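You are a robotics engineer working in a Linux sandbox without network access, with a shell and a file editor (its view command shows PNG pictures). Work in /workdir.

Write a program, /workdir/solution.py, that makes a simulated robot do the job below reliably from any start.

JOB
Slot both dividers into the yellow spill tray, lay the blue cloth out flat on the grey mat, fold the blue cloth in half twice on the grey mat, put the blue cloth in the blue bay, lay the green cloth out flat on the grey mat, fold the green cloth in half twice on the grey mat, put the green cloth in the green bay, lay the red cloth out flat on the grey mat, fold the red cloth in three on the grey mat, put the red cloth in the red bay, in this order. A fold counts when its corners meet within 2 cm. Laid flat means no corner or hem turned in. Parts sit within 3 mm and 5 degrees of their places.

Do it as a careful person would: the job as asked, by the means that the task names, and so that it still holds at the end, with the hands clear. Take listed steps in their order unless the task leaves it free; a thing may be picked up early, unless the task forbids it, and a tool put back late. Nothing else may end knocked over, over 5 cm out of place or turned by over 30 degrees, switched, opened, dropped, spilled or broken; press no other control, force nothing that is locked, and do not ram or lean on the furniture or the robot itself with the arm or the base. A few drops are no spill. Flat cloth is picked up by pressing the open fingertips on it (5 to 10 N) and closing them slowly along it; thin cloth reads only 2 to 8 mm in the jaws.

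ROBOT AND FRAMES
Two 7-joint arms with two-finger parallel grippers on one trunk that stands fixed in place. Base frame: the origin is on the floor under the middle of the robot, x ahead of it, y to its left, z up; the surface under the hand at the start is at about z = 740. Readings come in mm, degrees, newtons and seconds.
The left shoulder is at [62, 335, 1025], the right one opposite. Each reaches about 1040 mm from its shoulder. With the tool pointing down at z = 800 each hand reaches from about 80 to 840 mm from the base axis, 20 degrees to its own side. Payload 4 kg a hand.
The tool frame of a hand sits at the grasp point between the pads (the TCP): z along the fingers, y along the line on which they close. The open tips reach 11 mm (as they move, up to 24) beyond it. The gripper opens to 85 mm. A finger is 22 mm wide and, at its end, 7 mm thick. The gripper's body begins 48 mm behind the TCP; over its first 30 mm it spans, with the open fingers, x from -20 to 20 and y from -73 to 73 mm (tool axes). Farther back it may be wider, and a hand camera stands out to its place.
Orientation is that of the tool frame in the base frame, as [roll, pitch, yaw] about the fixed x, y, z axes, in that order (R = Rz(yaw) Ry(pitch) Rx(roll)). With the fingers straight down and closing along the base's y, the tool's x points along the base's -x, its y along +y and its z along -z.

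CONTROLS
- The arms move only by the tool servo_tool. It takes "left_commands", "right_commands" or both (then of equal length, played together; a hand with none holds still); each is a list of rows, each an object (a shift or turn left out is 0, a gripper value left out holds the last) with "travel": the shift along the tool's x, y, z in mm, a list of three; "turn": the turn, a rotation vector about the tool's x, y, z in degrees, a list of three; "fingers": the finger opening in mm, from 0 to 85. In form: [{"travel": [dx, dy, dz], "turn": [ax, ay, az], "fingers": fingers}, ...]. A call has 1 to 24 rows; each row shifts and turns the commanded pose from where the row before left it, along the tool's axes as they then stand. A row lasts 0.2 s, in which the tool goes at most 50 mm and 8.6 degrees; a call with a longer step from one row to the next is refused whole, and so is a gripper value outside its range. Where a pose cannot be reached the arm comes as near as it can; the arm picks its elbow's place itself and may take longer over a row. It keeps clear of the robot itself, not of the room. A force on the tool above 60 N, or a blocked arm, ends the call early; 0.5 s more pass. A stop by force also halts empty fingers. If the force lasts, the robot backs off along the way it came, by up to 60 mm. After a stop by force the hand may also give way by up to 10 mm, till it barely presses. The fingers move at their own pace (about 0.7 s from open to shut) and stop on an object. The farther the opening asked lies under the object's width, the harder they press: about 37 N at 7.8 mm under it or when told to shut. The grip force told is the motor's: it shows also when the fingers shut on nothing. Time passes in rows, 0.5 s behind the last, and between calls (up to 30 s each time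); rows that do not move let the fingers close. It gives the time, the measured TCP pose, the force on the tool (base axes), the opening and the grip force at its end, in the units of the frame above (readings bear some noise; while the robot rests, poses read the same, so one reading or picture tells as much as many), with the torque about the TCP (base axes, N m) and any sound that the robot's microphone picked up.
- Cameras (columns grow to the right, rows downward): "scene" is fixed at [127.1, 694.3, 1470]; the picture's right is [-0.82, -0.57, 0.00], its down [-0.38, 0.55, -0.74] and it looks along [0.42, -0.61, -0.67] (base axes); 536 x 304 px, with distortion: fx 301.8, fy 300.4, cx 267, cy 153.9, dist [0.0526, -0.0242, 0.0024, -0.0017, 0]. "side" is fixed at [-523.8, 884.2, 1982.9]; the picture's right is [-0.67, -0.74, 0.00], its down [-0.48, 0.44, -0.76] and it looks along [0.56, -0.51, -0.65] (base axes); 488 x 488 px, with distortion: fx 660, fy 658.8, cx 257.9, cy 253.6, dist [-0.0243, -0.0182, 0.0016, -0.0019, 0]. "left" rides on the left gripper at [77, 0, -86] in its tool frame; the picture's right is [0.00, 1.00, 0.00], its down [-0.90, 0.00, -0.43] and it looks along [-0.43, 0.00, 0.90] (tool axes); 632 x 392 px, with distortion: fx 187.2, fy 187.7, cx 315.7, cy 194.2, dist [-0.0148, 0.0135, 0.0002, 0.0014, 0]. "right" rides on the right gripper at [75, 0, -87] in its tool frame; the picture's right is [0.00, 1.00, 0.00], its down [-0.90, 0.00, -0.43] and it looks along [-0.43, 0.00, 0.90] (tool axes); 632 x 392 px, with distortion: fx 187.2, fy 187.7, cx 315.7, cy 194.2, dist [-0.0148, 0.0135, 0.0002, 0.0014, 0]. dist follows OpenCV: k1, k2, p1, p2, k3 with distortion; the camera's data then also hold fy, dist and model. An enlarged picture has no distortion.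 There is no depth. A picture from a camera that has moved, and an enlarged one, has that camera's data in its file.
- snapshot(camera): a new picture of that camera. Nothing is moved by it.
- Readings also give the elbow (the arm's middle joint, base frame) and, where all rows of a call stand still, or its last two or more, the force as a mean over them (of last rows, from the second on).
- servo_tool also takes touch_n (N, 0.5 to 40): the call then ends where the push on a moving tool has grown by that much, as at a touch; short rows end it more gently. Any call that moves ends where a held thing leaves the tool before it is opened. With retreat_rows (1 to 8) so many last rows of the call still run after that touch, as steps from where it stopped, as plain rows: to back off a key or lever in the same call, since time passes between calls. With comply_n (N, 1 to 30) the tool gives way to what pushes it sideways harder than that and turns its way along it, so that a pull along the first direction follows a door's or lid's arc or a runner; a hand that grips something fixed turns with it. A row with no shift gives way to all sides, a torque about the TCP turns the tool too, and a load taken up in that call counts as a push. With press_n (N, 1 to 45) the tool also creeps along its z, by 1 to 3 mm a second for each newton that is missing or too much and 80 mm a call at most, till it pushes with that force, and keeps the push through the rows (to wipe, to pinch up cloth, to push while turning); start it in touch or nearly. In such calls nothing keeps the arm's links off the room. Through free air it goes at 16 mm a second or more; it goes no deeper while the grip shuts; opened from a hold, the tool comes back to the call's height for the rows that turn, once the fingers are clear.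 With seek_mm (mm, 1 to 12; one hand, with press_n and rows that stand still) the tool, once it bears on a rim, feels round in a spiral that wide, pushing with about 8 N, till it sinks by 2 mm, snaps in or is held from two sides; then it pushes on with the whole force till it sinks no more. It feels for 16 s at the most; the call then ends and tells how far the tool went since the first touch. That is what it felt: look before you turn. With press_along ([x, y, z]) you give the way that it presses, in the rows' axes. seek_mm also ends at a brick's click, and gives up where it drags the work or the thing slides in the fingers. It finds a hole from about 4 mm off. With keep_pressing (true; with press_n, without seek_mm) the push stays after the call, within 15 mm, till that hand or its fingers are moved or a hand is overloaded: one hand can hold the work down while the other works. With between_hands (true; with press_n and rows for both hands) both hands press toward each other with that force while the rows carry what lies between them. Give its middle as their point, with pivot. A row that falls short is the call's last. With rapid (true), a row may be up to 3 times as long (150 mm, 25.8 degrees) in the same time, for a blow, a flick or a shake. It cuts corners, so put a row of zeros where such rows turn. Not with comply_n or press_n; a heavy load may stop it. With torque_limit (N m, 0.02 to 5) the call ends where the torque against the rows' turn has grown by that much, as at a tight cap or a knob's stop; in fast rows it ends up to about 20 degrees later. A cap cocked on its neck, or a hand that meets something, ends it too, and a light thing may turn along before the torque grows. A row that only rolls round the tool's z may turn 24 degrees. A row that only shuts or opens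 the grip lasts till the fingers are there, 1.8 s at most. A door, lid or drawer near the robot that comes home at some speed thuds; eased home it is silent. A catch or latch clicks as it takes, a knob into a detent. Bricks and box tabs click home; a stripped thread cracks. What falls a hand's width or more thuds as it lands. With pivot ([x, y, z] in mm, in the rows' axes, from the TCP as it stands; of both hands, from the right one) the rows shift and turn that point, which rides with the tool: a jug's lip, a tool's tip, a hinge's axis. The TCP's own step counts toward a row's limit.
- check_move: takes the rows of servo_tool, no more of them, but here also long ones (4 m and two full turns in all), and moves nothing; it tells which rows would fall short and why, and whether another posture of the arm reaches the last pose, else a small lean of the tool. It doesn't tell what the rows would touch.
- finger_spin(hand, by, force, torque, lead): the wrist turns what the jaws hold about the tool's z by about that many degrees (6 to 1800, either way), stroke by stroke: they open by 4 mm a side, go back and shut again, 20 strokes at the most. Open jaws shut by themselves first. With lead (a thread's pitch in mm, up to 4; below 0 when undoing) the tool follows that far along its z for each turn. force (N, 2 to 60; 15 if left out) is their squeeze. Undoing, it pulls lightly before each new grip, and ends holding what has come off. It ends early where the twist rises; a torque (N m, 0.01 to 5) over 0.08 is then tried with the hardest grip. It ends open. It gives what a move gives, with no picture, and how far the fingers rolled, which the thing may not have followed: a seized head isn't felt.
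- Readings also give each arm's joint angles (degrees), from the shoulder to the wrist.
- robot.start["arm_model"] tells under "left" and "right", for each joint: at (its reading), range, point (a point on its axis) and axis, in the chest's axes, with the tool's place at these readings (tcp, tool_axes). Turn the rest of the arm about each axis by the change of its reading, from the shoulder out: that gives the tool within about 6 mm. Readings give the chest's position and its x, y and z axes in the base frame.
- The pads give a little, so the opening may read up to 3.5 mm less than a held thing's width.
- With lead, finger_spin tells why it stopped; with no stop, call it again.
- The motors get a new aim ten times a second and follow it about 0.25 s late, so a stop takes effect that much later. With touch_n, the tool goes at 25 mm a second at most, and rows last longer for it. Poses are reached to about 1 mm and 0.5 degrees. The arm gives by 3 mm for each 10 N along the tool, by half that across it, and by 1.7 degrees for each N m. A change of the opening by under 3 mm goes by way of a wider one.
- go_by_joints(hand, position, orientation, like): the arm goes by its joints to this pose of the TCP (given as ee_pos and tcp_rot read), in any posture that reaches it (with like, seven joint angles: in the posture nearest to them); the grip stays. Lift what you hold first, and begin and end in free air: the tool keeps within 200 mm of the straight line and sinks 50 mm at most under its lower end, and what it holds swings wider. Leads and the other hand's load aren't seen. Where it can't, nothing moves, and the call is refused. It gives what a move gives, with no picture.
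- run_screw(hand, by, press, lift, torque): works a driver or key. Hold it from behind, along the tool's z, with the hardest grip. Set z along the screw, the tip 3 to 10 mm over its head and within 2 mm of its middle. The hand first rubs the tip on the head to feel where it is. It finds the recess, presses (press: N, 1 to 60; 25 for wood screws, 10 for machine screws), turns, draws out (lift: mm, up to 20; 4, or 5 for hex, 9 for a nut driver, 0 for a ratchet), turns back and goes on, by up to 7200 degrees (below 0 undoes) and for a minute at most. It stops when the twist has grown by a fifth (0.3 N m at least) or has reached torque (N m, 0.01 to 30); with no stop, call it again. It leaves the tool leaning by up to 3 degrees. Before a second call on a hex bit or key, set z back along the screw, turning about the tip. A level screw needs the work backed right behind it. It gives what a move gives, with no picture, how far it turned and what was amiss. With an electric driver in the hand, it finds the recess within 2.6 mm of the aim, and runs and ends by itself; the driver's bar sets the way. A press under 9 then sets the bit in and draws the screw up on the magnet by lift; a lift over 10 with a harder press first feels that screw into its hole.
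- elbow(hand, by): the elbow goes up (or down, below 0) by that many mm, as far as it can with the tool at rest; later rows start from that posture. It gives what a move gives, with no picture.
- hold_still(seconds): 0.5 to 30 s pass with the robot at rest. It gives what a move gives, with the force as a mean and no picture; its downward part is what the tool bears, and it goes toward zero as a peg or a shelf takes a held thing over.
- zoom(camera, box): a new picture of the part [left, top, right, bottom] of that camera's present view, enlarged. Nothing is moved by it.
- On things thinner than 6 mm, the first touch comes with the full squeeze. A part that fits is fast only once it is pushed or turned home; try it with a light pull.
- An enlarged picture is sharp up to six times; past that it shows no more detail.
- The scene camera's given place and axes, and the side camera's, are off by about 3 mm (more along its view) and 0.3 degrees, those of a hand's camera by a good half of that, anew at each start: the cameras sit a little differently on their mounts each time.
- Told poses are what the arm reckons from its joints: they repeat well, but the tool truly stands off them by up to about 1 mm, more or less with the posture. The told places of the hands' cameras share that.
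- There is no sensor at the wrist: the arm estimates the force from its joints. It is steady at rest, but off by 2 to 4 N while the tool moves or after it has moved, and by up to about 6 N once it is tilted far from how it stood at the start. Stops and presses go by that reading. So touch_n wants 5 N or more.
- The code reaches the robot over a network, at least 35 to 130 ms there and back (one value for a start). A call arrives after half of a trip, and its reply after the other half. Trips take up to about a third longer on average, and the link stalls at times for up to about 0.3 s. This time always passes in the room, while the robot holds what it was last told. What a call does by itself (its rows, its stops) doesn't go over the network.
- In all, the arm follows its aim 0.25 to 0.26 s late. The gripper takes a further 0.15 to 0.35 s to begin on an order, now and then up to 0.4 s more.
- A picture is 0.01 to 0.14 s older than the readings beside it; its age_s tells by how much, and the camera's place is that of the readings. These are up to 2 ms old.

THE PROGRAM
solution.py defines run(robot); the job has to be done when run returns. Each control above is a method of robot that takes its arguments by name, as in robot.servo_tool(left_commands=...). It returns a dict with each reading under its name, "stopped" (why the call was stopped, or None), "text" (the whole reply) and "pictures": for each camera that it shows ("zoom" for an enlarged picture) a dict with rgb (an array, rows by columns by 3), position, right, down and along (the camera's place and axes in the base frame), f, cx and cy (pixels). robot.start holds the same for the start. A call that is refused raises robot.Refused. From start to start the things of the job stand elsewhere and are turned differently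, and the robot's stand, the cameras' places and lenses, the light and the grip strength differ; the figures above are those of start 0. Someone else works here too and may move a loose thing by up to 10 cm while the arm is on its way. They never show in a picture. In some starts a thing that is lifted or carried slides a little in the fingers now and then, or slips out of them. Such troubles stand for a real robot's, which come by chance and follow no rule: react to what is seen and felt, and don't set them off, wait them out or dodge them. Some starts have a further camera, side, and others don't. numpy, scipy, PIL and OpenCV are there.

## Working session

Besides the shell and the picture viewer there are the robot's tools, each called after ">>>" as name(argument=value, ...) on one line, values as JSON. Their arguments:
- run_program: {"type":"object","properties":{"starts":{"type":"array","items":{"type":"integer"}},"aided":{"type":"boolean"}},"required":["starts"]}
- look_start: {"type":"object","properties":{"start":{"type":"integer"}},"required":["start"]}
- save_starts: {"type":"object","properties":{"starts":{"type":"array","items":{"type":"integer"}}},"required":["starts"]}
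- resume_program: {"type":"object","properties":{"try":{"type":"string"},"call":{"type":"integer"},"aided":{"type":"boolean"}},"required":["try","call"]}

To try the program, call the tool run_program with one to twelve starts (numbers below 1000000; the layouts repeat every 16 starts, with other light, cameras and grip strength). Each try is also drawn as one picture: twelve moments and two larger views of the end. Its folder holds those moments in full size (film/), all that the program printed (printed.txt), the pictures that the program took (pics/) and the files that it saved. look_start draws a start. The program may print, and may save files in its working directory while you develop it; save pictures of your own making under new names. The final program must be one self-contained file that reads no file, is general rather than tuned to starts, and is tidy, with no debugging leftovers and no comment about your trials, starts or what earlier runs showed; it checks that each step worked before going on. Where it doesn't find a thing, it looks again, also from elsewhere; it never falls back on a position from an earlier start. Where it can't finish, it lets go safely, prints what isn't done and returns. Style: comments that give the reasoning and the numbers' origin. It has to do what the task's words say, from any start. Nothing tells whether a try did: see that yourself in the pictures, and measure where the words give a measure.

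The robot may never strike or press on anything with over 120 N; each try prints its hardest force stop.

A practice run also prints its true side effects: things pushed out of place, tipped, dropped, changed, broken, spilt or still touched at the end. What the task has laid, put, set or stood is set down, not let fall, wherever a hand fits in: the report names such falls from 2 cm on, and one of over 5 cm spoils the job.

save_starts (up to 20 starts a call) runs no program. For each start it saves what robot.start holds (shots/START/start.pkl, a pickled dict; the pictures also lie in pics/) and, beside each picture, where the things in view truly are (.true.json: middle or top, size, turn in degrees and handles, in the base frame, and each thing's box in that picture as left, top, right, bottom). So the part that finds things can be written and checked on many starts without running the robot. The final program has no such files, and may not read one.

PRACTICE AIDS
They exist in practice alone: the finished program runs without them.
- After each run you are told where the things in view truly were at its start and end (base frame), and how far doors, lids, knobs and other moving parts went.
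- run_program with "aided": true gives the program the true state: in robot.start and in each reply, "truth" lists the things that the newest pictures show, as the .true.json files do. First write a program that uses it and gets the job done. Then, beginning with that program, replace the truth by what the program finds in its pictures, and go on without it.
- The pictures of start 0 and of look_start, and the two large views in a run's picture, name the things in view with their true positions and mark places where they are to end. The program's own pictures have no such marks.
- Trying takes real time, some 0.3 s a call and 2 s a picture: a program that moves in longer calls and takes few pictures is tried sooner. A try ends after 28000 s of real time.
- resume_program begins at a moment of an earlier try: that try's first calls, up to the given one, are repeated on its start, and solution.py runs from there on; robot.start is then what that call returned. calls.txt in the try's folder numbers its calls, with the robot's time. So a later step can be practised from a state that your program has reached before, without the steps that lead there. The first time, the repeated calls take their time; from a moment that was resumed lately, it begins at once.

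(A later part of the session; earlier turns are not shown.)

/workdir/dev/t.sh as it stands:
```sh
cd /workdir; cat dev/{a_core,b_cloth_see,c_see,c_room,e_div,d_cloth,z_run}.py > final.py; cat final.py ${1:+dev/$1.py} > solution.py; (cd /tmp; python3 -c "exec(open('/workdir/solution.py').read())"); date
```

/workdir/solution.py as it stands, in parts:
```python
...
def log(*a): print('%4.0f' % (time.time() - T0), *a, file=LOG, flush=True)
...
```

>>> run_program(starts=[104,105,106,107,108,109,110,111,112,113,114,115], aided=false)

```text
start 104: the program ran to its end; ended at 2009 s after 918 calls; force stops 0; side effects: none; picture: runs/060_start104/film.png
truly, at the start (base frame, mm): long divider middle [867.0, -302.0, 760.0], turned 117.0 degrees; short divider middle [728.0, -270.0, 765.0], turned -90.0 degrees; blue cloth middle [464.0, 319.0, 754.0], its own corners [[418.0, 371.0, 741.0], [403.0, 271.0, 741.0], [574.0, 222.0, 743.0], [501.0, 440.0, 741.0]], 46% lying open; grey mat top [475.0, 10.0, 741.0], turned -90.0 degrees; blue bay top [419.0, -272.0, 744.0], turned -90.0 degrees; green cloth middle [715.0, 356.0, 756.0], its own corners [[714.0, 389.0, 741.0], [785.0, 344.0, 742.0], [725.0, 414.0, 762.0], [626.0, 407.0, 741.0]], 24% lying open; green bay top [590.0, -272.0, 744.0], turned -90.0 degrees; red cloth middle [723.0, 132.0, 756.0], its own corners [[710.0, 146.0, 741.0], [756.0, 4.0, 742.0], [667.0, 162.0, 746.0], [709.0, 250.0, 746.0]], 25% lying open; red bay top [505.0, -424.0, 744.0], turned -90.0 degrees; spill tray middle [505.0, -340.0, 757.0], turned -90.0 degrees
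truly, at the end (base frame, mm): long divider middle [506.0, -356.0, 764.0], turned -180.0 degrees; short divider middle [505.0, -272.0, 764.0], turned 90.0 degrees; blue cloth middle [420.0, -273.0, 749.0], its own corners [[474.0, -201.0, 754.0], [475.0, -201.0, 745.0], [483.0, -228.0, 761.0], [480.0, -217.0, 755.0]], 27% lying open; grey mat top [475.0, 10.0, 741.0], turned -90.0 degrees; blue bay top [420.0, -272.0, 744.0], turned -90.0 degrees; green cloth middle [473.0, 98.0, 748.0], its own corners [[530.0, 161.0, 745.0], [505.0, 120.0, 746.0], [532.0, 163.0, 754.0], [532.0, 156.0, 744.0]], 27% lying open; green bay top [591.0, -272.0, 744.0], turned -90.0 degrees; red cloth middle [723.0, 132.0, 756.0], its own corners [[710.0, 146.0, 741.0], [756.0, 4.0, 742.0], [667.0, 162.0, 746.0], [709.0, 250.0, 746.0]], 25% lying open; red bay top [505.0, -424.0, 744.0], turned -90.0 degrees; spill tray middle [505.0, -340.0, 757.0], turned -90.0 degrees; divider stand middle [751.0, -270.0, 748.0], turned -90.0 degrees
Stopped: practice session out of wall time. Not done: laying out, folding and stowing the green cloth; laying out, folding and stowing the red cloth.

start 105: the program ran to its end; ended at 2016 s after 959 calls; force stops 0; side effects: none; picture: runs/060_start105/film.png
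truly, at the start (base frame, mm): long divider middle [811.0, -153.0, 760.0], turned -128.0 degrees; short divider middle [691.0, -164.0, 765.0], turned -94.0 degrees; blue cloth middle [404.0, 391.0, 756.0], its own corners [[366.0, 468.0, 741.0], [356.0, 356.0, 741.0], [481.0, 275.0, 745.0], [495.0, 463.0, 741.0]], 41% lying open; grey mat top [425.0, 110.0, 741.0], turned -90.0 degrees; blue bay top [369.0, -172.0, 744.0], turned -90.0 degrees; green cloth middle [737.0, 438.0, 753.0], its own corners [[755.0, 484.0, 741.0], [806.0, 422.0, 742.0], [733.0, 502.0, 758.0], [650.0, 500.0, 741.0]], 25% lying open; green bay top [540.0, -172.0, 744.0], turned -90.0 degrees; red cloth middle [704.0, 178.0, 758.0], its own corners [[666.0, 199.0, 741.0], [727.0, 85.0, 742.0], [679.0, 218.0, 764.0], [662.0, 293.0, 741.0]], 24% lying open; red bay top [455.0, -324.0, 744.0], turned -90.0 degrees; spill tray middle [455.0, -240.0, 757.0], turned -90.0 degrees; divider stand middle [713.0, -166.0, 748.0], turned -94.0 degrees
truly, at the end (base frame, mm): long divider middle [457.0, -256.0, 764.0], turned -180.0 degrees; short divider middle [457.0, -172.0, 764.0], turned 90.0 degrees; blue cloth middle [369.0, -178.0, 751.0], its own corners [[413.0, -111.0, 764.0], [413.0, -113.0, 758.0], [426.0, -119.0, 751.0], [422.0, -110.0, 746.0]], 24% lying open; grey mat top [425.0, 110.0, 741.0], turned -90.0 degrees; blue bay top [371.0, -172.0, 744.0], turned -90.0 degrees; green cloth middle [540.0, -182.0, 752.0], its own corners [[596.0, -122.0, 747.0], [588.0, -124.0, 748.0], [602.0, -123.0, 757.0], [595.0, -127.0, 746.0]], 24% lying open; green bay top [542.0, -172.0, 744.0], turned -90.0 degrees; red cloth middle [704.0, 178.0, 758.0], its own corners [[666.0, 199.0, 741.0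], [727.0, 85.0, 742.0], [679.0, 218.0, 764.0], [662.0, 293.0, 741.0]], 24% lying open; red bay top [456.0, -324.0, 744.0], turned -90.0 degrees; spill tray middle [456.0, -240.0, 757.0], turned -90.0 degrees; divider stand middle [713.0, -166.0, 748.0], turned -94.0 degrees
Stopped: practice session out of wall time. Not done: laying out, folding and stowing the red cloth.

start 106: the program ran to its end; ended at 1379 s after 645 calls; force stops 0; side effects: none; picture: runs/060_start106/film.png
truly, at the start (base frame, mm): long divider middle [810.0, -235.0, 760.0], turned 65.0 degrees; short divider middle [683.0, -199.0, 765.0], turned -108.0 degrees; blue cloth middle [423.0, 327.0, 755.0], its own corners [[380.0, 354.0, 741.0], [396.0, 276.0, 741.0], [541.0, 249.0, 748.0], [447.0, 450.0, 741.0]], 44% lying open; grey mat top [425.0, 10.0, 741.0], turned -90.0 degrees; blue bay top [369.0, -272.0, 744.0], turned -90.0 degrees; green cloth middle [690.0, 276.0, 753.0], its own corners [[700.0, 311.0, 741.0], [766.0, 276.0, 741.0], [673.0, 338.0, 767.0], [601.0, 334.0, 741.0]], 27% lying open; green bay top [540.0, -272.0, 744.0], turned -90.0 degrees; red cloth middle [713.0, 50.0, 757.0], its own corners [[702.0, 63.0, 741.0], [756.0, -73.0, 742.0], [654.0, 48.0, 761.0], [694.0, 153.0, 741.0]], 25% lying open; red bay top [455.0, -424.0, 744.0], turned -90.0 degrees; spill tray middle [455.0, -340.0, 757.0], turned -90.0 degrees; divider stand middle [704.0, -206.0, 748.0], turned -108.0 degrees
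truly, at the end (base frame, mm): long divider middle [457.0, -356.0, 764.0], turned 0.0 degrees; short divider middle [457.0, -272.0, 764.0], turned 90.0 degrees; blue cloth middle [374.0, -276.0, 750.0], its own corners [[431.0, -214.0, 746.0], [430.0, -215.0, 745.0], [433.0, -218.0, 761.0], [433.0, -214.0, 750.0]], 24% lying open; grey mat top [425.0, 10.0, 741.0], turned -90.0 degrees; blue bay top [371.0, -272.0, 744.0], turned -90.0 degrees; green cloth middle [545.0, -287.0, 752.0], its own corners [[601.0, -228.0, 763.0], [595.0, -221.0, 754.0], [606.0, -233.0, 745.0], [598.0, -231.0, 745.0]], 23% lying open; green bay top [542.0, -272.0, 744.0], turned -90.0 degrees; red cloth middle [457.0, -428.0, 749.0], its own corners [[590.0, -401.0, 758.0], [573.0, -476.0, 755.0], [329.0, -467.0, 746.0], [337.0, -384.0, 758.0]], 34% lying open; red bay top [457.0, -424.0, 744.0], turned -90.0 degrees; spill tray middle [457.0, -340.0, 757.0], turned -90.0 degrees; divider stand middle [703.0, -206.0, 748.0], turned -108.0 degrees

start 107: the program ran to its end; ended at 2041 s after 982 calls; force stops 0; side effects: none; picture: runs/060_start107/film.png
truly, at the start (base frame, mm): long divider middle [826.0, -270.0, 760.0], turned 65.0 degrees; short divider middle [672.0, -232.0, 765.0], turned -95.0 degrees; blue cloth middle [407.0, 258.0, 760.0], its own corners [[386.0, 313.0, 741.0], [324.0, 234.0, 746.0], [409.0, 191.0, 741.0], [453.0, 353.0, 741.0]], 31% lying open; grey mat top [425.0, -40.0, 741.0], turned -90.0 degrees; blue bay top [369.0, -322.0, 744.0], turned -90.0 degrees; green cloth middle [676.0, 305.0, 757.0], its own corners [[665.0, 348.0, 741.0], [744.0, 313.0, 741.0], [706.0, 370.0, 775.0], [554.0, 320.0, 741.0]], 26%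 lying open; green bay top [540.0, -322.0, 744.0], turned -90.0 degrees; red cloth middle [735.0, -17.0, 759.0], its own corners [[701.0, -2.0, 741.0], [763.0, -130.0, 742.0], [721.0, -29.0, 788.0], [653.0, 47.0, 741.0]], 25% lying open; red bay top [455.0, -474.0, 744.0], turned -90.0 degrees; spill tray middle [455.0, -390.0, 757.0], turned -90.0 degrees; divider stand middle [694.0, -233.0, 748.0], turned -95.0 degrees
truly, at the end (base frame, mm): long divider middle [455.0, -406.0, 764.0], turned 0.0 degrees; short divider middle [455.0, -322.0, 764.0], turned 90.0 degrees; blue cloth middle [456.0, -10.0, 745.0], its own corners [[326.0, 107.0, 755.0], [556.0, 89.0, 743.0], [593.0, -95.0, 744.0], [355.0, -121.0, 742.0]], 84% lying open; grey mat top [425.0, -40.0, 741.0], turned -90.0 degrees; blue bay top [370.0, -322.0, 744.0], turned -90.0 degrees; green cloth middle [676.0, 305.0, 757.0], its own corners [[665.0, 348.0, 741.0], [744.0, 313.0, 741.0], [706.0, 370.0, 775.0], [554.0, 320.0, 741.0]], 26% lying open; green bay top [541.0, -322.0, 744.0], turned -90.0 degrees; red cloth middle [735.0, -17.0, 759.0], its own corners [[701.0, -2.0, 741.0], [763.0, -130.0, 742.0], [721.0, -29.0, 788.0], [653.0, 47.0, 741.0]], 25% lying open; red bay top [455.0, -474.0, 744.0], turned -90.0 degrees; spill tray middle [455.0, -390.0, 757.0], turned -90.0 degrees; divider stand middle [694.0, -233.0, 748.0], turned -95.0 degrees
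Stopped: practice session out of wall time. Not done: laying out, folding and stowing the blue cloth; laying out, folding and stowing the green cloth; laying out, folding and stowing the red cloth.

start 108: the program ran to its end; ended at 1366 s after 639 calls; force stops 0; side effects: none; picture: runs/060_start108/film.png
truly, at the start (base frame, mm): long divider middle [850.0, -276.0, 760.0], turned 89.0 degrees; short divider middle [720.0, -224.0, 765.0], turned -84.0 degrees; blue cloth middle [427.0, 361.0, 754.0], its own corners [[369.0, 402.0, 741.0], [381.0, 307.0, 741.0], [545.0, 273.0, 746.0], [447.0, 487.0, 741.0]], 46% lying open; grey mat top [475.0, 10.0, 741.0], turned -90.0 degrees; blue bay top [419.0, -272.0, 744.0], turned -90.0 degrees; green cloth middle [689.0, 266.0, 755.0], its own corners [[691.0, 299.0, 741.0], [761.0, 256.0, 754.0], [671.0, 328.0, 766.0], [583.0, 290.0, 741.0]], 25% lying open; green bay top [590.0, -272.0, 744.0], turned -90.0 degrees; red cloth middle [754.0, 62.0, 756.0], its own corners [[737.0, 59.0, 741.0], [793.0, -70.0, 742.0], [706.0, 86.0, 760.0], [722.0, 173.0, 741.0]], 27% lying open; red bay top [505.0, -424.0, 744.0], turned -90.0 degrees; spill tray middle [505.0, -340.0, 757.0], turned -90.0 degrees
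truly, at the end (base frame, mm): long divider middle [506.0, -356.0, 764.0], turned 0.0 degrees; short divider middle [507.0, -272.0, 764.0], turned 90.0 degrees; blue cloth middle [424.0, -280.0, 750.0], its own corners [[490.0, -226.0, 748.0], [489.0, -233.0, 745.0], [485.0, -219.0, 756.0], [486.0, -218.0, 755.0]], 25% lying open; grey mat top [475.0, 10.0, 741.0], turned -90.0 degrees; blue bay top [421.0, -272.0, 744.0], turned -90.0 degrees; green cloth middle [593.0, -279.0, 751.0], its own corners [[649.0, -219.0, 764.0], [652.0, -218.0, 749.0], [652.0, -235.0, 753.0], [642.0, -220.0, 745.0]], 24% lying open; green bay top [592.0, -272.0, 744.0], turned -90.0 degrees; red cloth middle [508.0, -424.0, 749.0], its own corners [[629.0, -464.0, 753.0], [628.0, -384.0, 765.0], [380.0, -389.0, 749.0], [401.0, -472.0, 754.0]], 32% lying open; red bay top [507.0, -424.0, 744.0], turned -90.0 degrees; spill tray middle [507.0, -340.0, 757.0], turned -90.0 degrees; divider stand middle [742.0, -221.0, 748.0], turned -84.0 degrees

start 109: the program ran to its end; ended at 2264 s after 1090 calls; force stops 0; side effects: none; picture: runs/060_start109/film.png
truly, at the start (base frame, mm): long divider middle [894.0, -230.0, 760.0], turned 89.0 degrees; short divider middle [686.0, -235.0, 765.0], turned -113.0 degrees; blue cloth middle [393.0, 311.0, 756.0], its own corners [[359.0, 351.0, 743.0], [333.0, 284.0, 741.0], [480.0, 248.0, 744.0], [460.0, 418.0, 741.0]], 31% lying open; grey mat top [425.0, 10.0, 741.0], turned -90.0 degrees; blue bay top [369.0, -272.0, 744.0], turned -90.0 degrees; green cloth middle [736.0, 292.0, 756.0], its own corners [[735.0, 324.0, 741.0], [806.0, 317.0, 743.0], [755.0, 356.0, 768.0], [624.0, 296.0, 741.0]], 25%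 lying open; green bay top [540.0, -272.0, 744.0], turned -90.0 degrees; red cloth middle [708.0, 29.0, 758.0], its own corners [[696.0, 62.0, 741.0], [712.0, -80.0, 742.0], [679.0, 67.0, 753.0], [659.0, 136.0, 741.0]], 24% lying open; red bay top [455.0, -424.0, 744.0], turned -90.0 degrees; spill tray middle [455.0, -340.0, 757.0], turned -90.0 degrees; divider stand middle [706.0, -244.0, 748.0], turned -113.0 degrees
truly, at the end (base frame, mm): long divider middle [456.0, -358.0, 764.0], turned 0.0 degrees; short divider middle [455.0, -274.0, 764.0], turned 90.0 degrees; blue cloth middle [369.0, -276.0, 751.0], its own corners [[425.0, -216.0, 751.0], [416.0, -232.0, 761.0], [427.0, -212.0, 747.0], [428.0, -221.0, 753.0]], 23% lying open; grey mat top [425.0, 10.0, 741.0], turned -90.0 degrees; blue bay top [370.0, -274.0, 744.0], turned -90.0 degrees; green cloth middle [545.0, -276.0, 752.0], its own corners [[616.0, -229.0, 755.0], [597.0, -237.0, 767.0], [608.0, -220.0, 747.0], [613.0, -234.0, 752.0]], 24% lying open; green bay top [541.0, -274.0, 744.0], turned -90.0 degrees; red cloth middle [708.0, 29.0, 758.0], its own corners [[696.0, 62.0, 741.0], [712.0, -80.0, 742.0], [679.0, 67.0, 753.0], [659.0, 136.0, 741.0]], 24% lying open; red bay top [455.0, -426.0, 744.0], turned -90.0 degrees; spill tray middle [455.0, -342.0, 757.0], turned -90.0 degrees; divider stand middle [706.0, -244.0, 748.0], turned -113.0 degrees
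Stopped: practice session out of wall time. Not done: laying out, folding and stowing the green cloth; laying out, folding and stowing the red cloth.

start 110: the program ran to its end; ended at 1045 s after 502 calls; force stops 0; side effects: none; picture: runs/060_start110/film.png
truly, at the start (base frame, mm): long divider middle [828.0, -132.0, 760.0], turned 102.0 degrees; short divider middle [670.0, -248.0, 765.0], turned -84.0 degrees; blue cloth middle [412.0, 361.0, 758.0], its own corners [[375.0, 432.0, 741.0], [363.0, 341.0, 741.0], [457.0, 284.0, 741.0], [486.0, 452.0, 741.0]], 35% lying open; grey mat top [425.0, 60.0, 741.0], turned -90.0 degrees; blue bay top [369.0, -222.0, 744.0], turned -90.0 degrees; green cloth middle [651.0, 363.0, 755.0], its own corners [[666.0, 393.0, 741.0], [717.0, 337.0, 741.0], [669.0, 420.0, 768.0], [579.0, 444.0, 741.0]], 26% lying open; green bay top [540.0, -222.0, 744.0], turned -90.0 degrees; red cloth middle [668.0, 139.0, 758.0], its own corners [[662.0, 162.0, 741.0], [669.0, 32.0, 742.0], [663.0, 170.0, 766.0], [681.0, 266.0, 741.0]], 26% lying open; red bay top [455.0, -374.0, 744.0], turned -90.0 degrees; spill tray middle [455.0, -290.0, 757.0], turned -90.0 degrees; divider stand middle [692.0, -246.0, 748.0], turned -84.0 degrees
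truly, at the end (base frame, mm): long divider middle [456.0, -306.0, 764.0], turned 0.0 degrees; short divider middle [456.0, -222.0, 764.0], turned 90.0 degrees; blue cloth middle [371.0, -221.0, 750.0], its own corners [[424.0, -154.0, 750.0], [424.0, -154.0, 752.0], [422.0, -152.0, 755.0], [422.0, -166.0, 761.0]], 25% lying open; grey mat top [425.0, 60.0, 741.0], turned -90.0 degrees; blue bay top [370.0, -222.0, 744.0], turned -90.0 degrees; green cloth middle [543.0, -228.0, 750.0], its own corners [[596.0, -162.0, 752.0], [596.0, -169.0, 757.0], [600.0, -168.0, 745.0], [600.0, -163.0, 747.0]], 24% lying open; green bay top [541.0, -222.0, 744.0], turned -90.0 degrees; red cloth middle [455.0, -368.0, 752.0], its own corners [[337.0, -415.0, 758.0], [333.0, -340.0, 758.0], [581.0, -329.0, 757.0], [574.0, -399.0, 769.0]], 30% lying open; red bay top [455.0, -374.0, 744.0], turned -90.0 degrees; spill tray middle [455.0, -290.0, 757.0], turned -90.0 degrees; divider stand middle [694.0, -246.0, 748.0], turned -84.0 degrees

start 111: the program ran to its end; ended at 1265 s after 612 calls; force stops 0; side effects: none; picture: runs/060_start111/film.png
truly, at the start (base frame, mm): long divider middle [782.0, -210.0, 765.0], turned -78.0 degrees; short divider middle [739.0, -218.0, 765.0], turned -78.0 degrees; blue cloth middle [352.0, 307.0, 758.0], its own corners [[317.0, 374.0, 741.0], [299.0, 289.0, 741.0], [446.0, 217.0, 742.0], [410.0, 407.0, 741.0]], 37% lying open; grey mat top [425.0, 10.0, 741.0], turned -90.0 degrees; blue bay top [369.0, -272.0, 744.0], turned -90.0 degrees; green cloth middle [707.0, 350.0, 755.0], its own corners [[721.0, 376.0, 741.0], [775.0, 330.0, 743.0], [720.0, 408.0, 756.0], [635.0, 428.0, 741.0]], 26% lying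 open; green bay top [540.0, -272.0, 744.0], turned -90.0 degrees; red cloth middle [691.0, 112.0, 756.0], its own corners [[663.0, 142.0, 741.0], [697.0, 7.0, 742.0], [662.0, 181.0, 761.0], [631.0, 215.0, 744.0]], 23% lying open; red bay top [455.0, -424.0, 744.0], turned -90.0 degrees; spill tray middle [455.0, -340.0, 757.0], turned -90.0 degrees; divider stand middle [761.0, -214.0, 748.0], turned -78.0 degrees
truly, at the end (base frame, mm): long divider middle [456.0, -357.0, 764.0], turned -180.0 degrees; short divider middle [456.0, -273.0, 764.0], turned 90.0 degrees; blue cloth middle [367.0, -272.0, 749.0], its own corners [[414.0, -196.0, 754.0], [419.0, -202.0, 753.0], [417.0, -216.0, 759.0], [416.0, -203.0, 745.0]], 26% lying open; grey mat top [425.0, 10.0, 741.0], turned -90.0 degrees; blue bay top [370.0, -273.0, 744.0], turned -90.0 degrees; green cloth middle [544.0, -275.0, 750.0], its own corners [[604.0, -213.0, 752.0], [603.0, -211.0, 753.0], [606.0, -227.0, 751.0], [602.0, -214.0, 745.0]], 25% lying open; green bay top [541.0, -272.0, 744.0], turned -90.0 degrees; red cloth middle [455.0, -427.0, 750.0], its own corners [[582.0, -469.0, 764.0], [575.0, -396.0, 757.0], [331.0, -381.0, 752.0], [338.0, -473.0, 760.0]], 31% lying open; red bay top [455.0, -424.0, 744.0], turned -90.0 degrees; spill tray middle [455.0, -340.0, 757.0], turned -90.0 degrees; divider stand middle [764.0, -213.0, 748.0], turned -78.0 degrees

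start 112: the program ran to its end; ended at 2159 s after 1075 calls; force stops 0; side effects: none; picture: runs/060_start112/film.png
truly, at the start (base frame, mm): long divider middle [787.0, -132.0, 760.0], turned -90.0 degrees; short divider middle [673.0, -217.0, 765.0], turned -84.0 degrees; blue cloth middle [387.0, 435.0, 757.0], its own corners [[378.0, 500.0, 741.0], [314.0, 404.0, 743.0], [398.0, 325.0, 743.0], [471.0, 517.0, 741.0]], 36% lying open; grey mat top [425.0, 60.0, 741.0], turned -90.0 degrees; blue bay top [369.0, -222.0, 744.0], turned -90.0 degrees; green cloth middle [704.0, 400.0, 755.0], its own corners [[713.0, 438.0, 741.0], [775.0, 392.0, 741.0], [700.0, 462.0, 773.0], [620.0, 463.0, 741.0]], 26% lying open; green bay top [540.0, -222.0, 744.0], turned -90.0 degrees; red cloth middle [686.0, 115.0, 758.0], its own corners [[669.0, 129.0, 741.0], [765.0, 20.0, 742.0], [666.0, 57.0, 781.0], [664.0, 231.0, 742.0]], 27% lying open; red bay top [455.0, -374.0, 744.0], turned -90.0 degrees; spill tray middle [455.0, -290.0, 757.0], turned -90.0 degrees; divider stand middle [694.0, -214.0, 748.0], turned -84.0 degrees
truly, at the end (base frame, mm): long divider middle [456.0, -306.0, 764.0], turned -180.0 degrees; short divider middle [456.0, -222.0, 764.0], turned 90.0 degrees; blue cloth middle [371.0, -216.0, 750.0], its own corners [[427.0, -154.0, 748.0], [428.0, -151.0, 749.0], [426.0, -155.0, 754.0], [425.0, -157.0, 747.0]], 24% lying open; grey mat top [425.0, 60.0, 741.0], turned -90.0 degrees; blue bay top [370.0, -222.0, 744.0], turned -90.0 degrees; green cloth middle [421.0, 61.0, 744.0], its own corners [[544.0, -68.0, 746.0], [298.0, -55.0, 751.0], [303.0, 194.0, 745.0], [548.0, 173.0, 745.0]], 96% lying open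; green bay top [541.0, -222.0, 744.0], turned -90.0 degrees; red cloth middle [686.0, 116.0, 758.0], its own corners [[669.0, 129.0, 741.0], [765.0, 20.0, 742.0], [663.0, 58.0, 782.0], [664.0, 231.0, 742.0]], 27% lying open; red bay top [456.0, -374.0, 744.0], turned -90.0 degrees; spill tray middle [456.0, -290.0, 757.0], turned -90.0 degrees; divider stand middle [694.0, -214.0, 748.0], turned -84.0 degrees
Stopped: practice session out of wall time. Not done: laying out, folding and stowing the green cloth; laying out, folding and stowing the red cloth.

start 113: the program ran to its end; ended at 1354 s after 649 calls; force stops 0; side effects: none; picture: runs/060_start113/film.png
truly, at the start (base frame, mm): long divider middle [771.0, -281.0, 765.0], turned -108.0 degrees; short divider middle [729.0, -267.0, 765.0], turned -108.0 degrees; blue cloth middle [445.0, 393.0, 754.0], its own corners [[407.0, 454.0, 741.0], [381.0, 362.0, 741.0], [520.0, 265.0, 746.0], [518.0, 496.0, 741.0]], 48% lying open; grey mat top [475.0, 10.0, 741.0], turned -90.0 degrees; blue bay top [419.0, -272.0, 744.0], turned -90.0 degrees; green cloth middle [697.0, 333.0, 754.0], its own corners [[696.0, 364.0, 741.0], [770.0, 334.0, 741.0], [719.0, 409.0, 769.0], [597.0, 367.0, 741.0]], 27% lying open; green bay top [590.0, -272.0, 744.0], turned -90.0 degrees; red cloth middle [757.0, 106.0, 757.0], its own corners [[735.0, 132.0, 741.0], [772.0, -6.0, 742.0], [715.0, 162.0, 759.0], [721.0, 220.0, 741.0]], 23% lying open; red bay top [505.0, -424.0, 744.0], turned -90.0 degrees; spill tray middle [505.0, -340.0, 757.0], turned -90.0 degrees; divider stand middle [750.0, -274.0, 748.0], turned -108.0 degrees
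truly, at the end (base frame, mm): long divider middle [506.0, -357.0, 764.0], turned -180.0 degrees; short divider middle [505.0, -273.0, 764.0], turned 90.0 degrees; blue cloth middle [420.0, -280.0, 751.0], its own corners [[484.0, -240.0, 747.0], [481.0, -222.0, 757.0], [480.0, -225.0, 759.0], [480.0, -214.0, 747.0]], 24% lying open; grey mat top [475.0, 10.0, 741.0], turned -90.0 degrees; blue bay top [420.0, -272.0, 744.0], turned -90.0 degrees; green cloth middle [594.0, -271.0, 750.0], its own corners [[652.0, -210.0, 745.0], [654.0, -207.0, 746.0], [632.0, -210.0, 749.0], [646.0, -212.0, 756.0]], 26% lying open; green bay top [591.0, -272.0, 744.0], turned -90.0 degrees; red cloth middle [510.0, -427.0, 749.0], its own corners [[386.0, -387.0, 764.0], [400.0, -451.0, 746.0], [633.0, -476.0, 751.0], [630.0, -394.0, 752.0]], 32% lying open; red bay top [505.0, -424.0, 744.0], turned -90.0 degrees; spill tray middle [505.0, -340.0, 757.0], turned -90.0 degrees; divider stand middle [750.0, -274.0, 748.0], turned -108.0 degrees

start 114: the program ran to its end; ended at 1859 s after 894 calls; force stops 0; side effects: none; picture: runs/060_start114/film.png
truly, at the start (base frame, mm): long divider middle [758.0, -299.0, 765.0], turned -95.0 degrees; short divider middle [714.0, -295.0, 765.0], turned -95.0 degrees; blue cloth middle [423.0, 335.0, 757.0], its own corners [[426.0, 369.0, 742.0], [373.0, 296.0, 741.0], [430.0, 255.0, 741.0], [505.0, 408.0, 742.0]], 26% lying open; grey mat top [475.0, -40.0, 741.0], turned -90.0 degrees; blue bay top [419.0, -322.0, 744.0], turned -90.0 degrees; green cloth middle [791.0, 272.0, 755.0], its own corners [[807.0, 308.0, 741.0], [870.0, 258.0, 741.0], [794.0, 340.0, 770.0], [675.0, 303.0, 741.0]],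 26% lying open; green bay top [590.0, -322.0, 744.0], turned -90.0 degrees; red cloth middle [712.0, 9.0, 757.0], its own corners [[698.0, 31.0, 741.0], [723.0, -98.0, 742.0], [687.0, 24.0, 774.0], [672.0, 127.0, 741.0]], 25% lying open; red bay top [505.0, -474.0, 744.0], turned -90.0 degrees; spill tray middle [505.0, -390.0, 757.0], turned -90.0 degrees; divider stand middle [736.0, -297.0, 748.0], turned -95.0 degrees
truly, at the end (base frame, mm): long divider middle [505.0, -407.0, 764.0], turned -180.0 degrees; short divider middle [505.0, -321.0, 764.0], turned 90.0 degrees; blue cloth middle [416.0, -334.0, 750.0], its own corners [[477.0, -276.0, 747.0], [466.0, -284.0, 764.0], [469.0, -269.0, 760.0], [477.0, -276.0, 751.0]], 24% lying open; grey mat top [475.0, -40.0, 741.0], turned -90.0 degrees; blue bay top [420.0, -322.0, 744.0], turned -90.0 degrees; green cloth middle [593.0, -327.0, 752.0], its own corners [[663.0, -283.0, 767.0], [658.0, -274.0, 756.0], [659.0, -279.0, 745.0], [648.0, -275.0, 748.0]], 25% lying open; green bay top [591.0, -322.0, 744.0], turned -90.0 degrees; red cloth middle [504.0, -480.0, 749.0], its own corners [[627.0, -431.0, 747.0], [623.0, -514.0, 762.0], [380.0, -518.0, 759.0], [379.0, -449.0, 757.0]], 31% lying open; red bay top [505.0, -474.0, 744.0], turned -90.0 degrees; spill tray middle [505.0, -390.0, 757.0], turned -90.0 degrees; divider stand middle [736.0, -297.0, 748.0], turned -95.0 degrees

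start 115: the program ran to its end; ended at 940 s after 453 calls; force stops 0; side effects: none; picture: runs/060_start115/film.png
truly, at the start (base frame, mm): long divider middle [781.0, -309.0, 765.0], turned -108.0 degrees; short divider middle [739.0, -296.0, 765.0], turned -108.0 degrees; blue cloth middle [442.0, 313.0, 757.0], its own corners [[404.0, 375.0, 741.0], [380.0, 275.0, 741.0], [542.0, 212.0, 741.0], [488.0, 426.0, 741.0]], 43% lying open; grey mat top [475.0, 10.0, 741.0], turned -90.0 degrees; blue bay top [419.0, -272.0, 744.0], turned -90.0 degrees; green cloth middle [723.0, 342.0, 758.0], its own corners [[736.0, 378.0, 741.0], [780.0, 289.0, 760.0], [753.0, 373.0, 789.0], [622.0, 386.0, 741.0]], 25% lying open; green bay top [590.0, -272.0, 744.0], turned -90.0 degrees; red cloth middle [721.0, 88.0, 759.0], its own corners [[682.0, 117.0, 741.0], [738.0, -8.0, 742.0], [687.0, 78.0, 785.0], [667.0, 195.0, 741.0]], 24% lying open; red bay top [505.0, -424.0, 744.0], turned -90.0 degrees; spill tray middle [505.0, -340.0, 757.0], turned -90.0 degrees
truly, at the end (base frame, mm): long divider middle [505.0, -356.0, 764.0], turned 180.0 degrees; short divider middle [506.0, -272.0, 764.0], turned 90.0 degrees; blue cloth middle [422.0, -280.0, 749.0], its own corners [[481.0, -213.0, 749.0], [478.0, -213.0, 745.0], [478.0, -224.0, 756.0], [474.0, -213.0, 753.0]], 26% lying open; grey mat top [475.0, 10.0, 741.0], turned -90.0 degrees; blue bay top [420.0, -272.0, 744.0], turned -90.0 degrees; green cloth middle [593.0, -272.0, 750.0], its own corners [[655.0, -228.0, 764.0], [647.0, -209.0, 745.0], [651.0, -210.0, 747.0], [655.0, -207.0, 754.0]], 25% lying open; green bay top [591.0, -272.0, 744.0], turned -90.0 degrees; red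 cloth middle [504.0, -427.0, 749.0], its own corners [[374.0, -414.0, 762.0], [405.0, -486.0, 746.0], [628.0, -456.0, 751.0], [622.0, -376.0, 755.0]], 32% lying open; red bay top [505.0, -424.0, 744.0], turned -90.0 degrees; spill tray middle [505.0, -340.0, 757.0], turned -90.0 degrees; divider stand middle [760.0, -302.0, 748.0], turned -108.0 degrees
```

```bash
cd /workdir; bash dev/t.sh; cmp solution.py final.py && echo plain; grep -n -i -E "open\(|pickle|truth|practice|DEV|calendar" solution.py | head; tail -4 solution.py
python3 - <<'E'
import numpy as np, itertools, re
D={'100':([(382,-126),(383,-131),(377,-130),(377,-119)],[(551,-110),(548,-126),(556,-106),(563,-123)]),
'101':([(482,-203),(478,-204),(477,-217),(474,-202)],[(645,-205),(642,-204),(644,-217),(634,-204)]),
'102':([(427,-165),(426,-167),(426,-155),(427,-168)],[(601,-171),(596,-164),(602,-163),(578,-160)]),
'103':([(493,-191),(487,-176),(493,-187),(488,-174)],[(633,-166),(635,-169),(638,-167),(626,-162)]),
'104':([(474,-201),(475,-201),(483,-228),(480,-217)],),
'105':([(413,-111),(413,-113),(426,-119),(422,-110)],[(596,-122),(588,-124),(602,-123),(595,-127)]),
'106':([(431,-214),(430,-215),(433,-218),(433,-214)],[(601,-228),(595,-221),(606,-233),(598,-231)]),
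'108':([(490,-226),(489,-233),(485,-219),(486,-218)],[(649,-219),(652,-218),(652,-235),(642,-220)]),
'109':([(425,-216),(416,-232),(427,-212),(428,-221)],),
'110':([(424,-154),(424,-154),(422,-152),(422,-166)],[(596,-162),(596,-169),(600,-168),(600,-163)]),
'111':([(414,-196),(419,-202),(417,-216),(416,-203)],[(604,-213),(603,-211),(606,-227),(602,-214)]),
'112':([(427,-154),(428,-151),(426,-155),(425,-157)],),
'113':([(484,-240),(481,-222),(480,-225),(480,-214)],[(652,-210),(654,-207),(632,-210),(646,-212)]),
'114':([(477,-276),(466,-284),(469,-269),(477,-276)],[(663,-283),(658,-274),(659,-279),(648,-275)]),
'115':([(481,-213),(478,-213),(478,-224),(474,-213)],[(655,-228),(647,-209),(651,-210),(655,-207)])}
for k,v in D.items(): print(k,[round(max(np.hypot(a[0]-b[0],a[1]-b[1]) for a,b in itertools.combinations(c,2)),1) for c in v])
for s in range(104,116):
    t=open('runs/060_start%d/log.txt'%s).read()
    print(s,'ops',t.count(' OP '),'left',t.count('held thing left'),'miss',t.count('PINCH miss'),'leant',re.findall(r'leant on something, up to (\d+)',t),'blocked',t.count('blocked'),'strip',t.count('OP strip'),'slideoff',t.count('OP slideoff'),'pull',t.count('OP pullfree'),'foldC',t.count('OP foldC'),'fetch',t.count('OP fetch'),'thud',t.count('thud'))
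E
```

```text
plain
384:    """Middle, direction (first point to last) and greatest deviation of the best line."""
        except (Trouble, robot.Refused) as trouble:
            print('Stopped: %s. Not done: %s.' % (trouble, '; '.join(name for name, _ in steps[done:])))
            break
    room.let_go()
100 [np.float64(13.4), np.float64(21.5)]
101 [np.float64(15.3), np.float64(16.4)]
102 [np.float64(13.0), np.float64(25.5)]
103 [np.float64(17.7), np.float64(13.0)]
104 [np.float64(28.5)]
105 [np.float64(15.3), np.float64(14.0)]
106 [np.float64(4.5), np.float64(16.3)]
108 [np.float64(15.3), np.float64(18.0)]
109 [np.float64(22.8)]
110 [np.float64(14.0), np.float64(7.2)]
111 [np.float64(20.2), np.float64(16.3)]
112 [np.float64(6.7)]
113 [np.float64(26.3), np.float64(22.2)]
114 [np.float64(15.3), np.float64(17.0)]
115 [np.float64(11.7), np.float64(21.0)]
104 ops 70 left 1 miss 3 leant [] blocked 0 strip 0 slideoff 0 pull 0 foldC 7 fetch 1 thud 0
105 ops 72 left 0 miss 5 leant [] blocked 0 strip 0 slideoff 0 pull 0 foldC 8 fetch 2 thud 0
106 ops 49 left 0 miss 0 leant ['9'] blocked 0 strip 0 slideoff 0 pull 0 foldC 5 fetch 1 thud 0
107 ops 75 left 0 miss 2 leant [] blocked 0 strip 0 slideoff 0 pull 0 foldC 5 fetch 1 thud 0
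108 ops 48 left 0 miss 2 leant [] blocked 0 strip 0 slideoff 0 pull 0 foldC 5 fetch 2 thud 0
109 ops 80 left 0 miss 2 leant [] blocked 0 strip 0 slideoff 0 pull 0 foldC 5 fetch 2 thud 0
110 ops 40 left 1 miss 0 leant [] blocked 0 strip 0 slideoff 0 pull 0 foldC 3 fetch 0 thud 0
111 ops 46 left 2 miss 3 leant [] blocked 0 strip 1 slideoff 0 pull 0 foldC 3 fetch 0 thud 0
112 ops 81 left 2 miss 0 leant [] blocked 0 strip 6 slideoff 0 pull 0 foldC 5 fetch 0 thud 0
113 ops 55 left 1 miss 1 leant [] blocked 0 strip 0 slideoff 0 pull 0 foldC 4 fetch 0 thud 0
114 ops 68 left 1 miss 0 leant [] blocked 0 strip 0 slideoff 0 pull 0 foldC 7 fetch 1 thud 0
115 ops 33 left 0 miss 0 leant [] blocked 0 strip 0 slideoff 0 pull 0 foldC 4 fetch 0 thud 0
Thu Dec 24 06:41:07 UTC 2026
```

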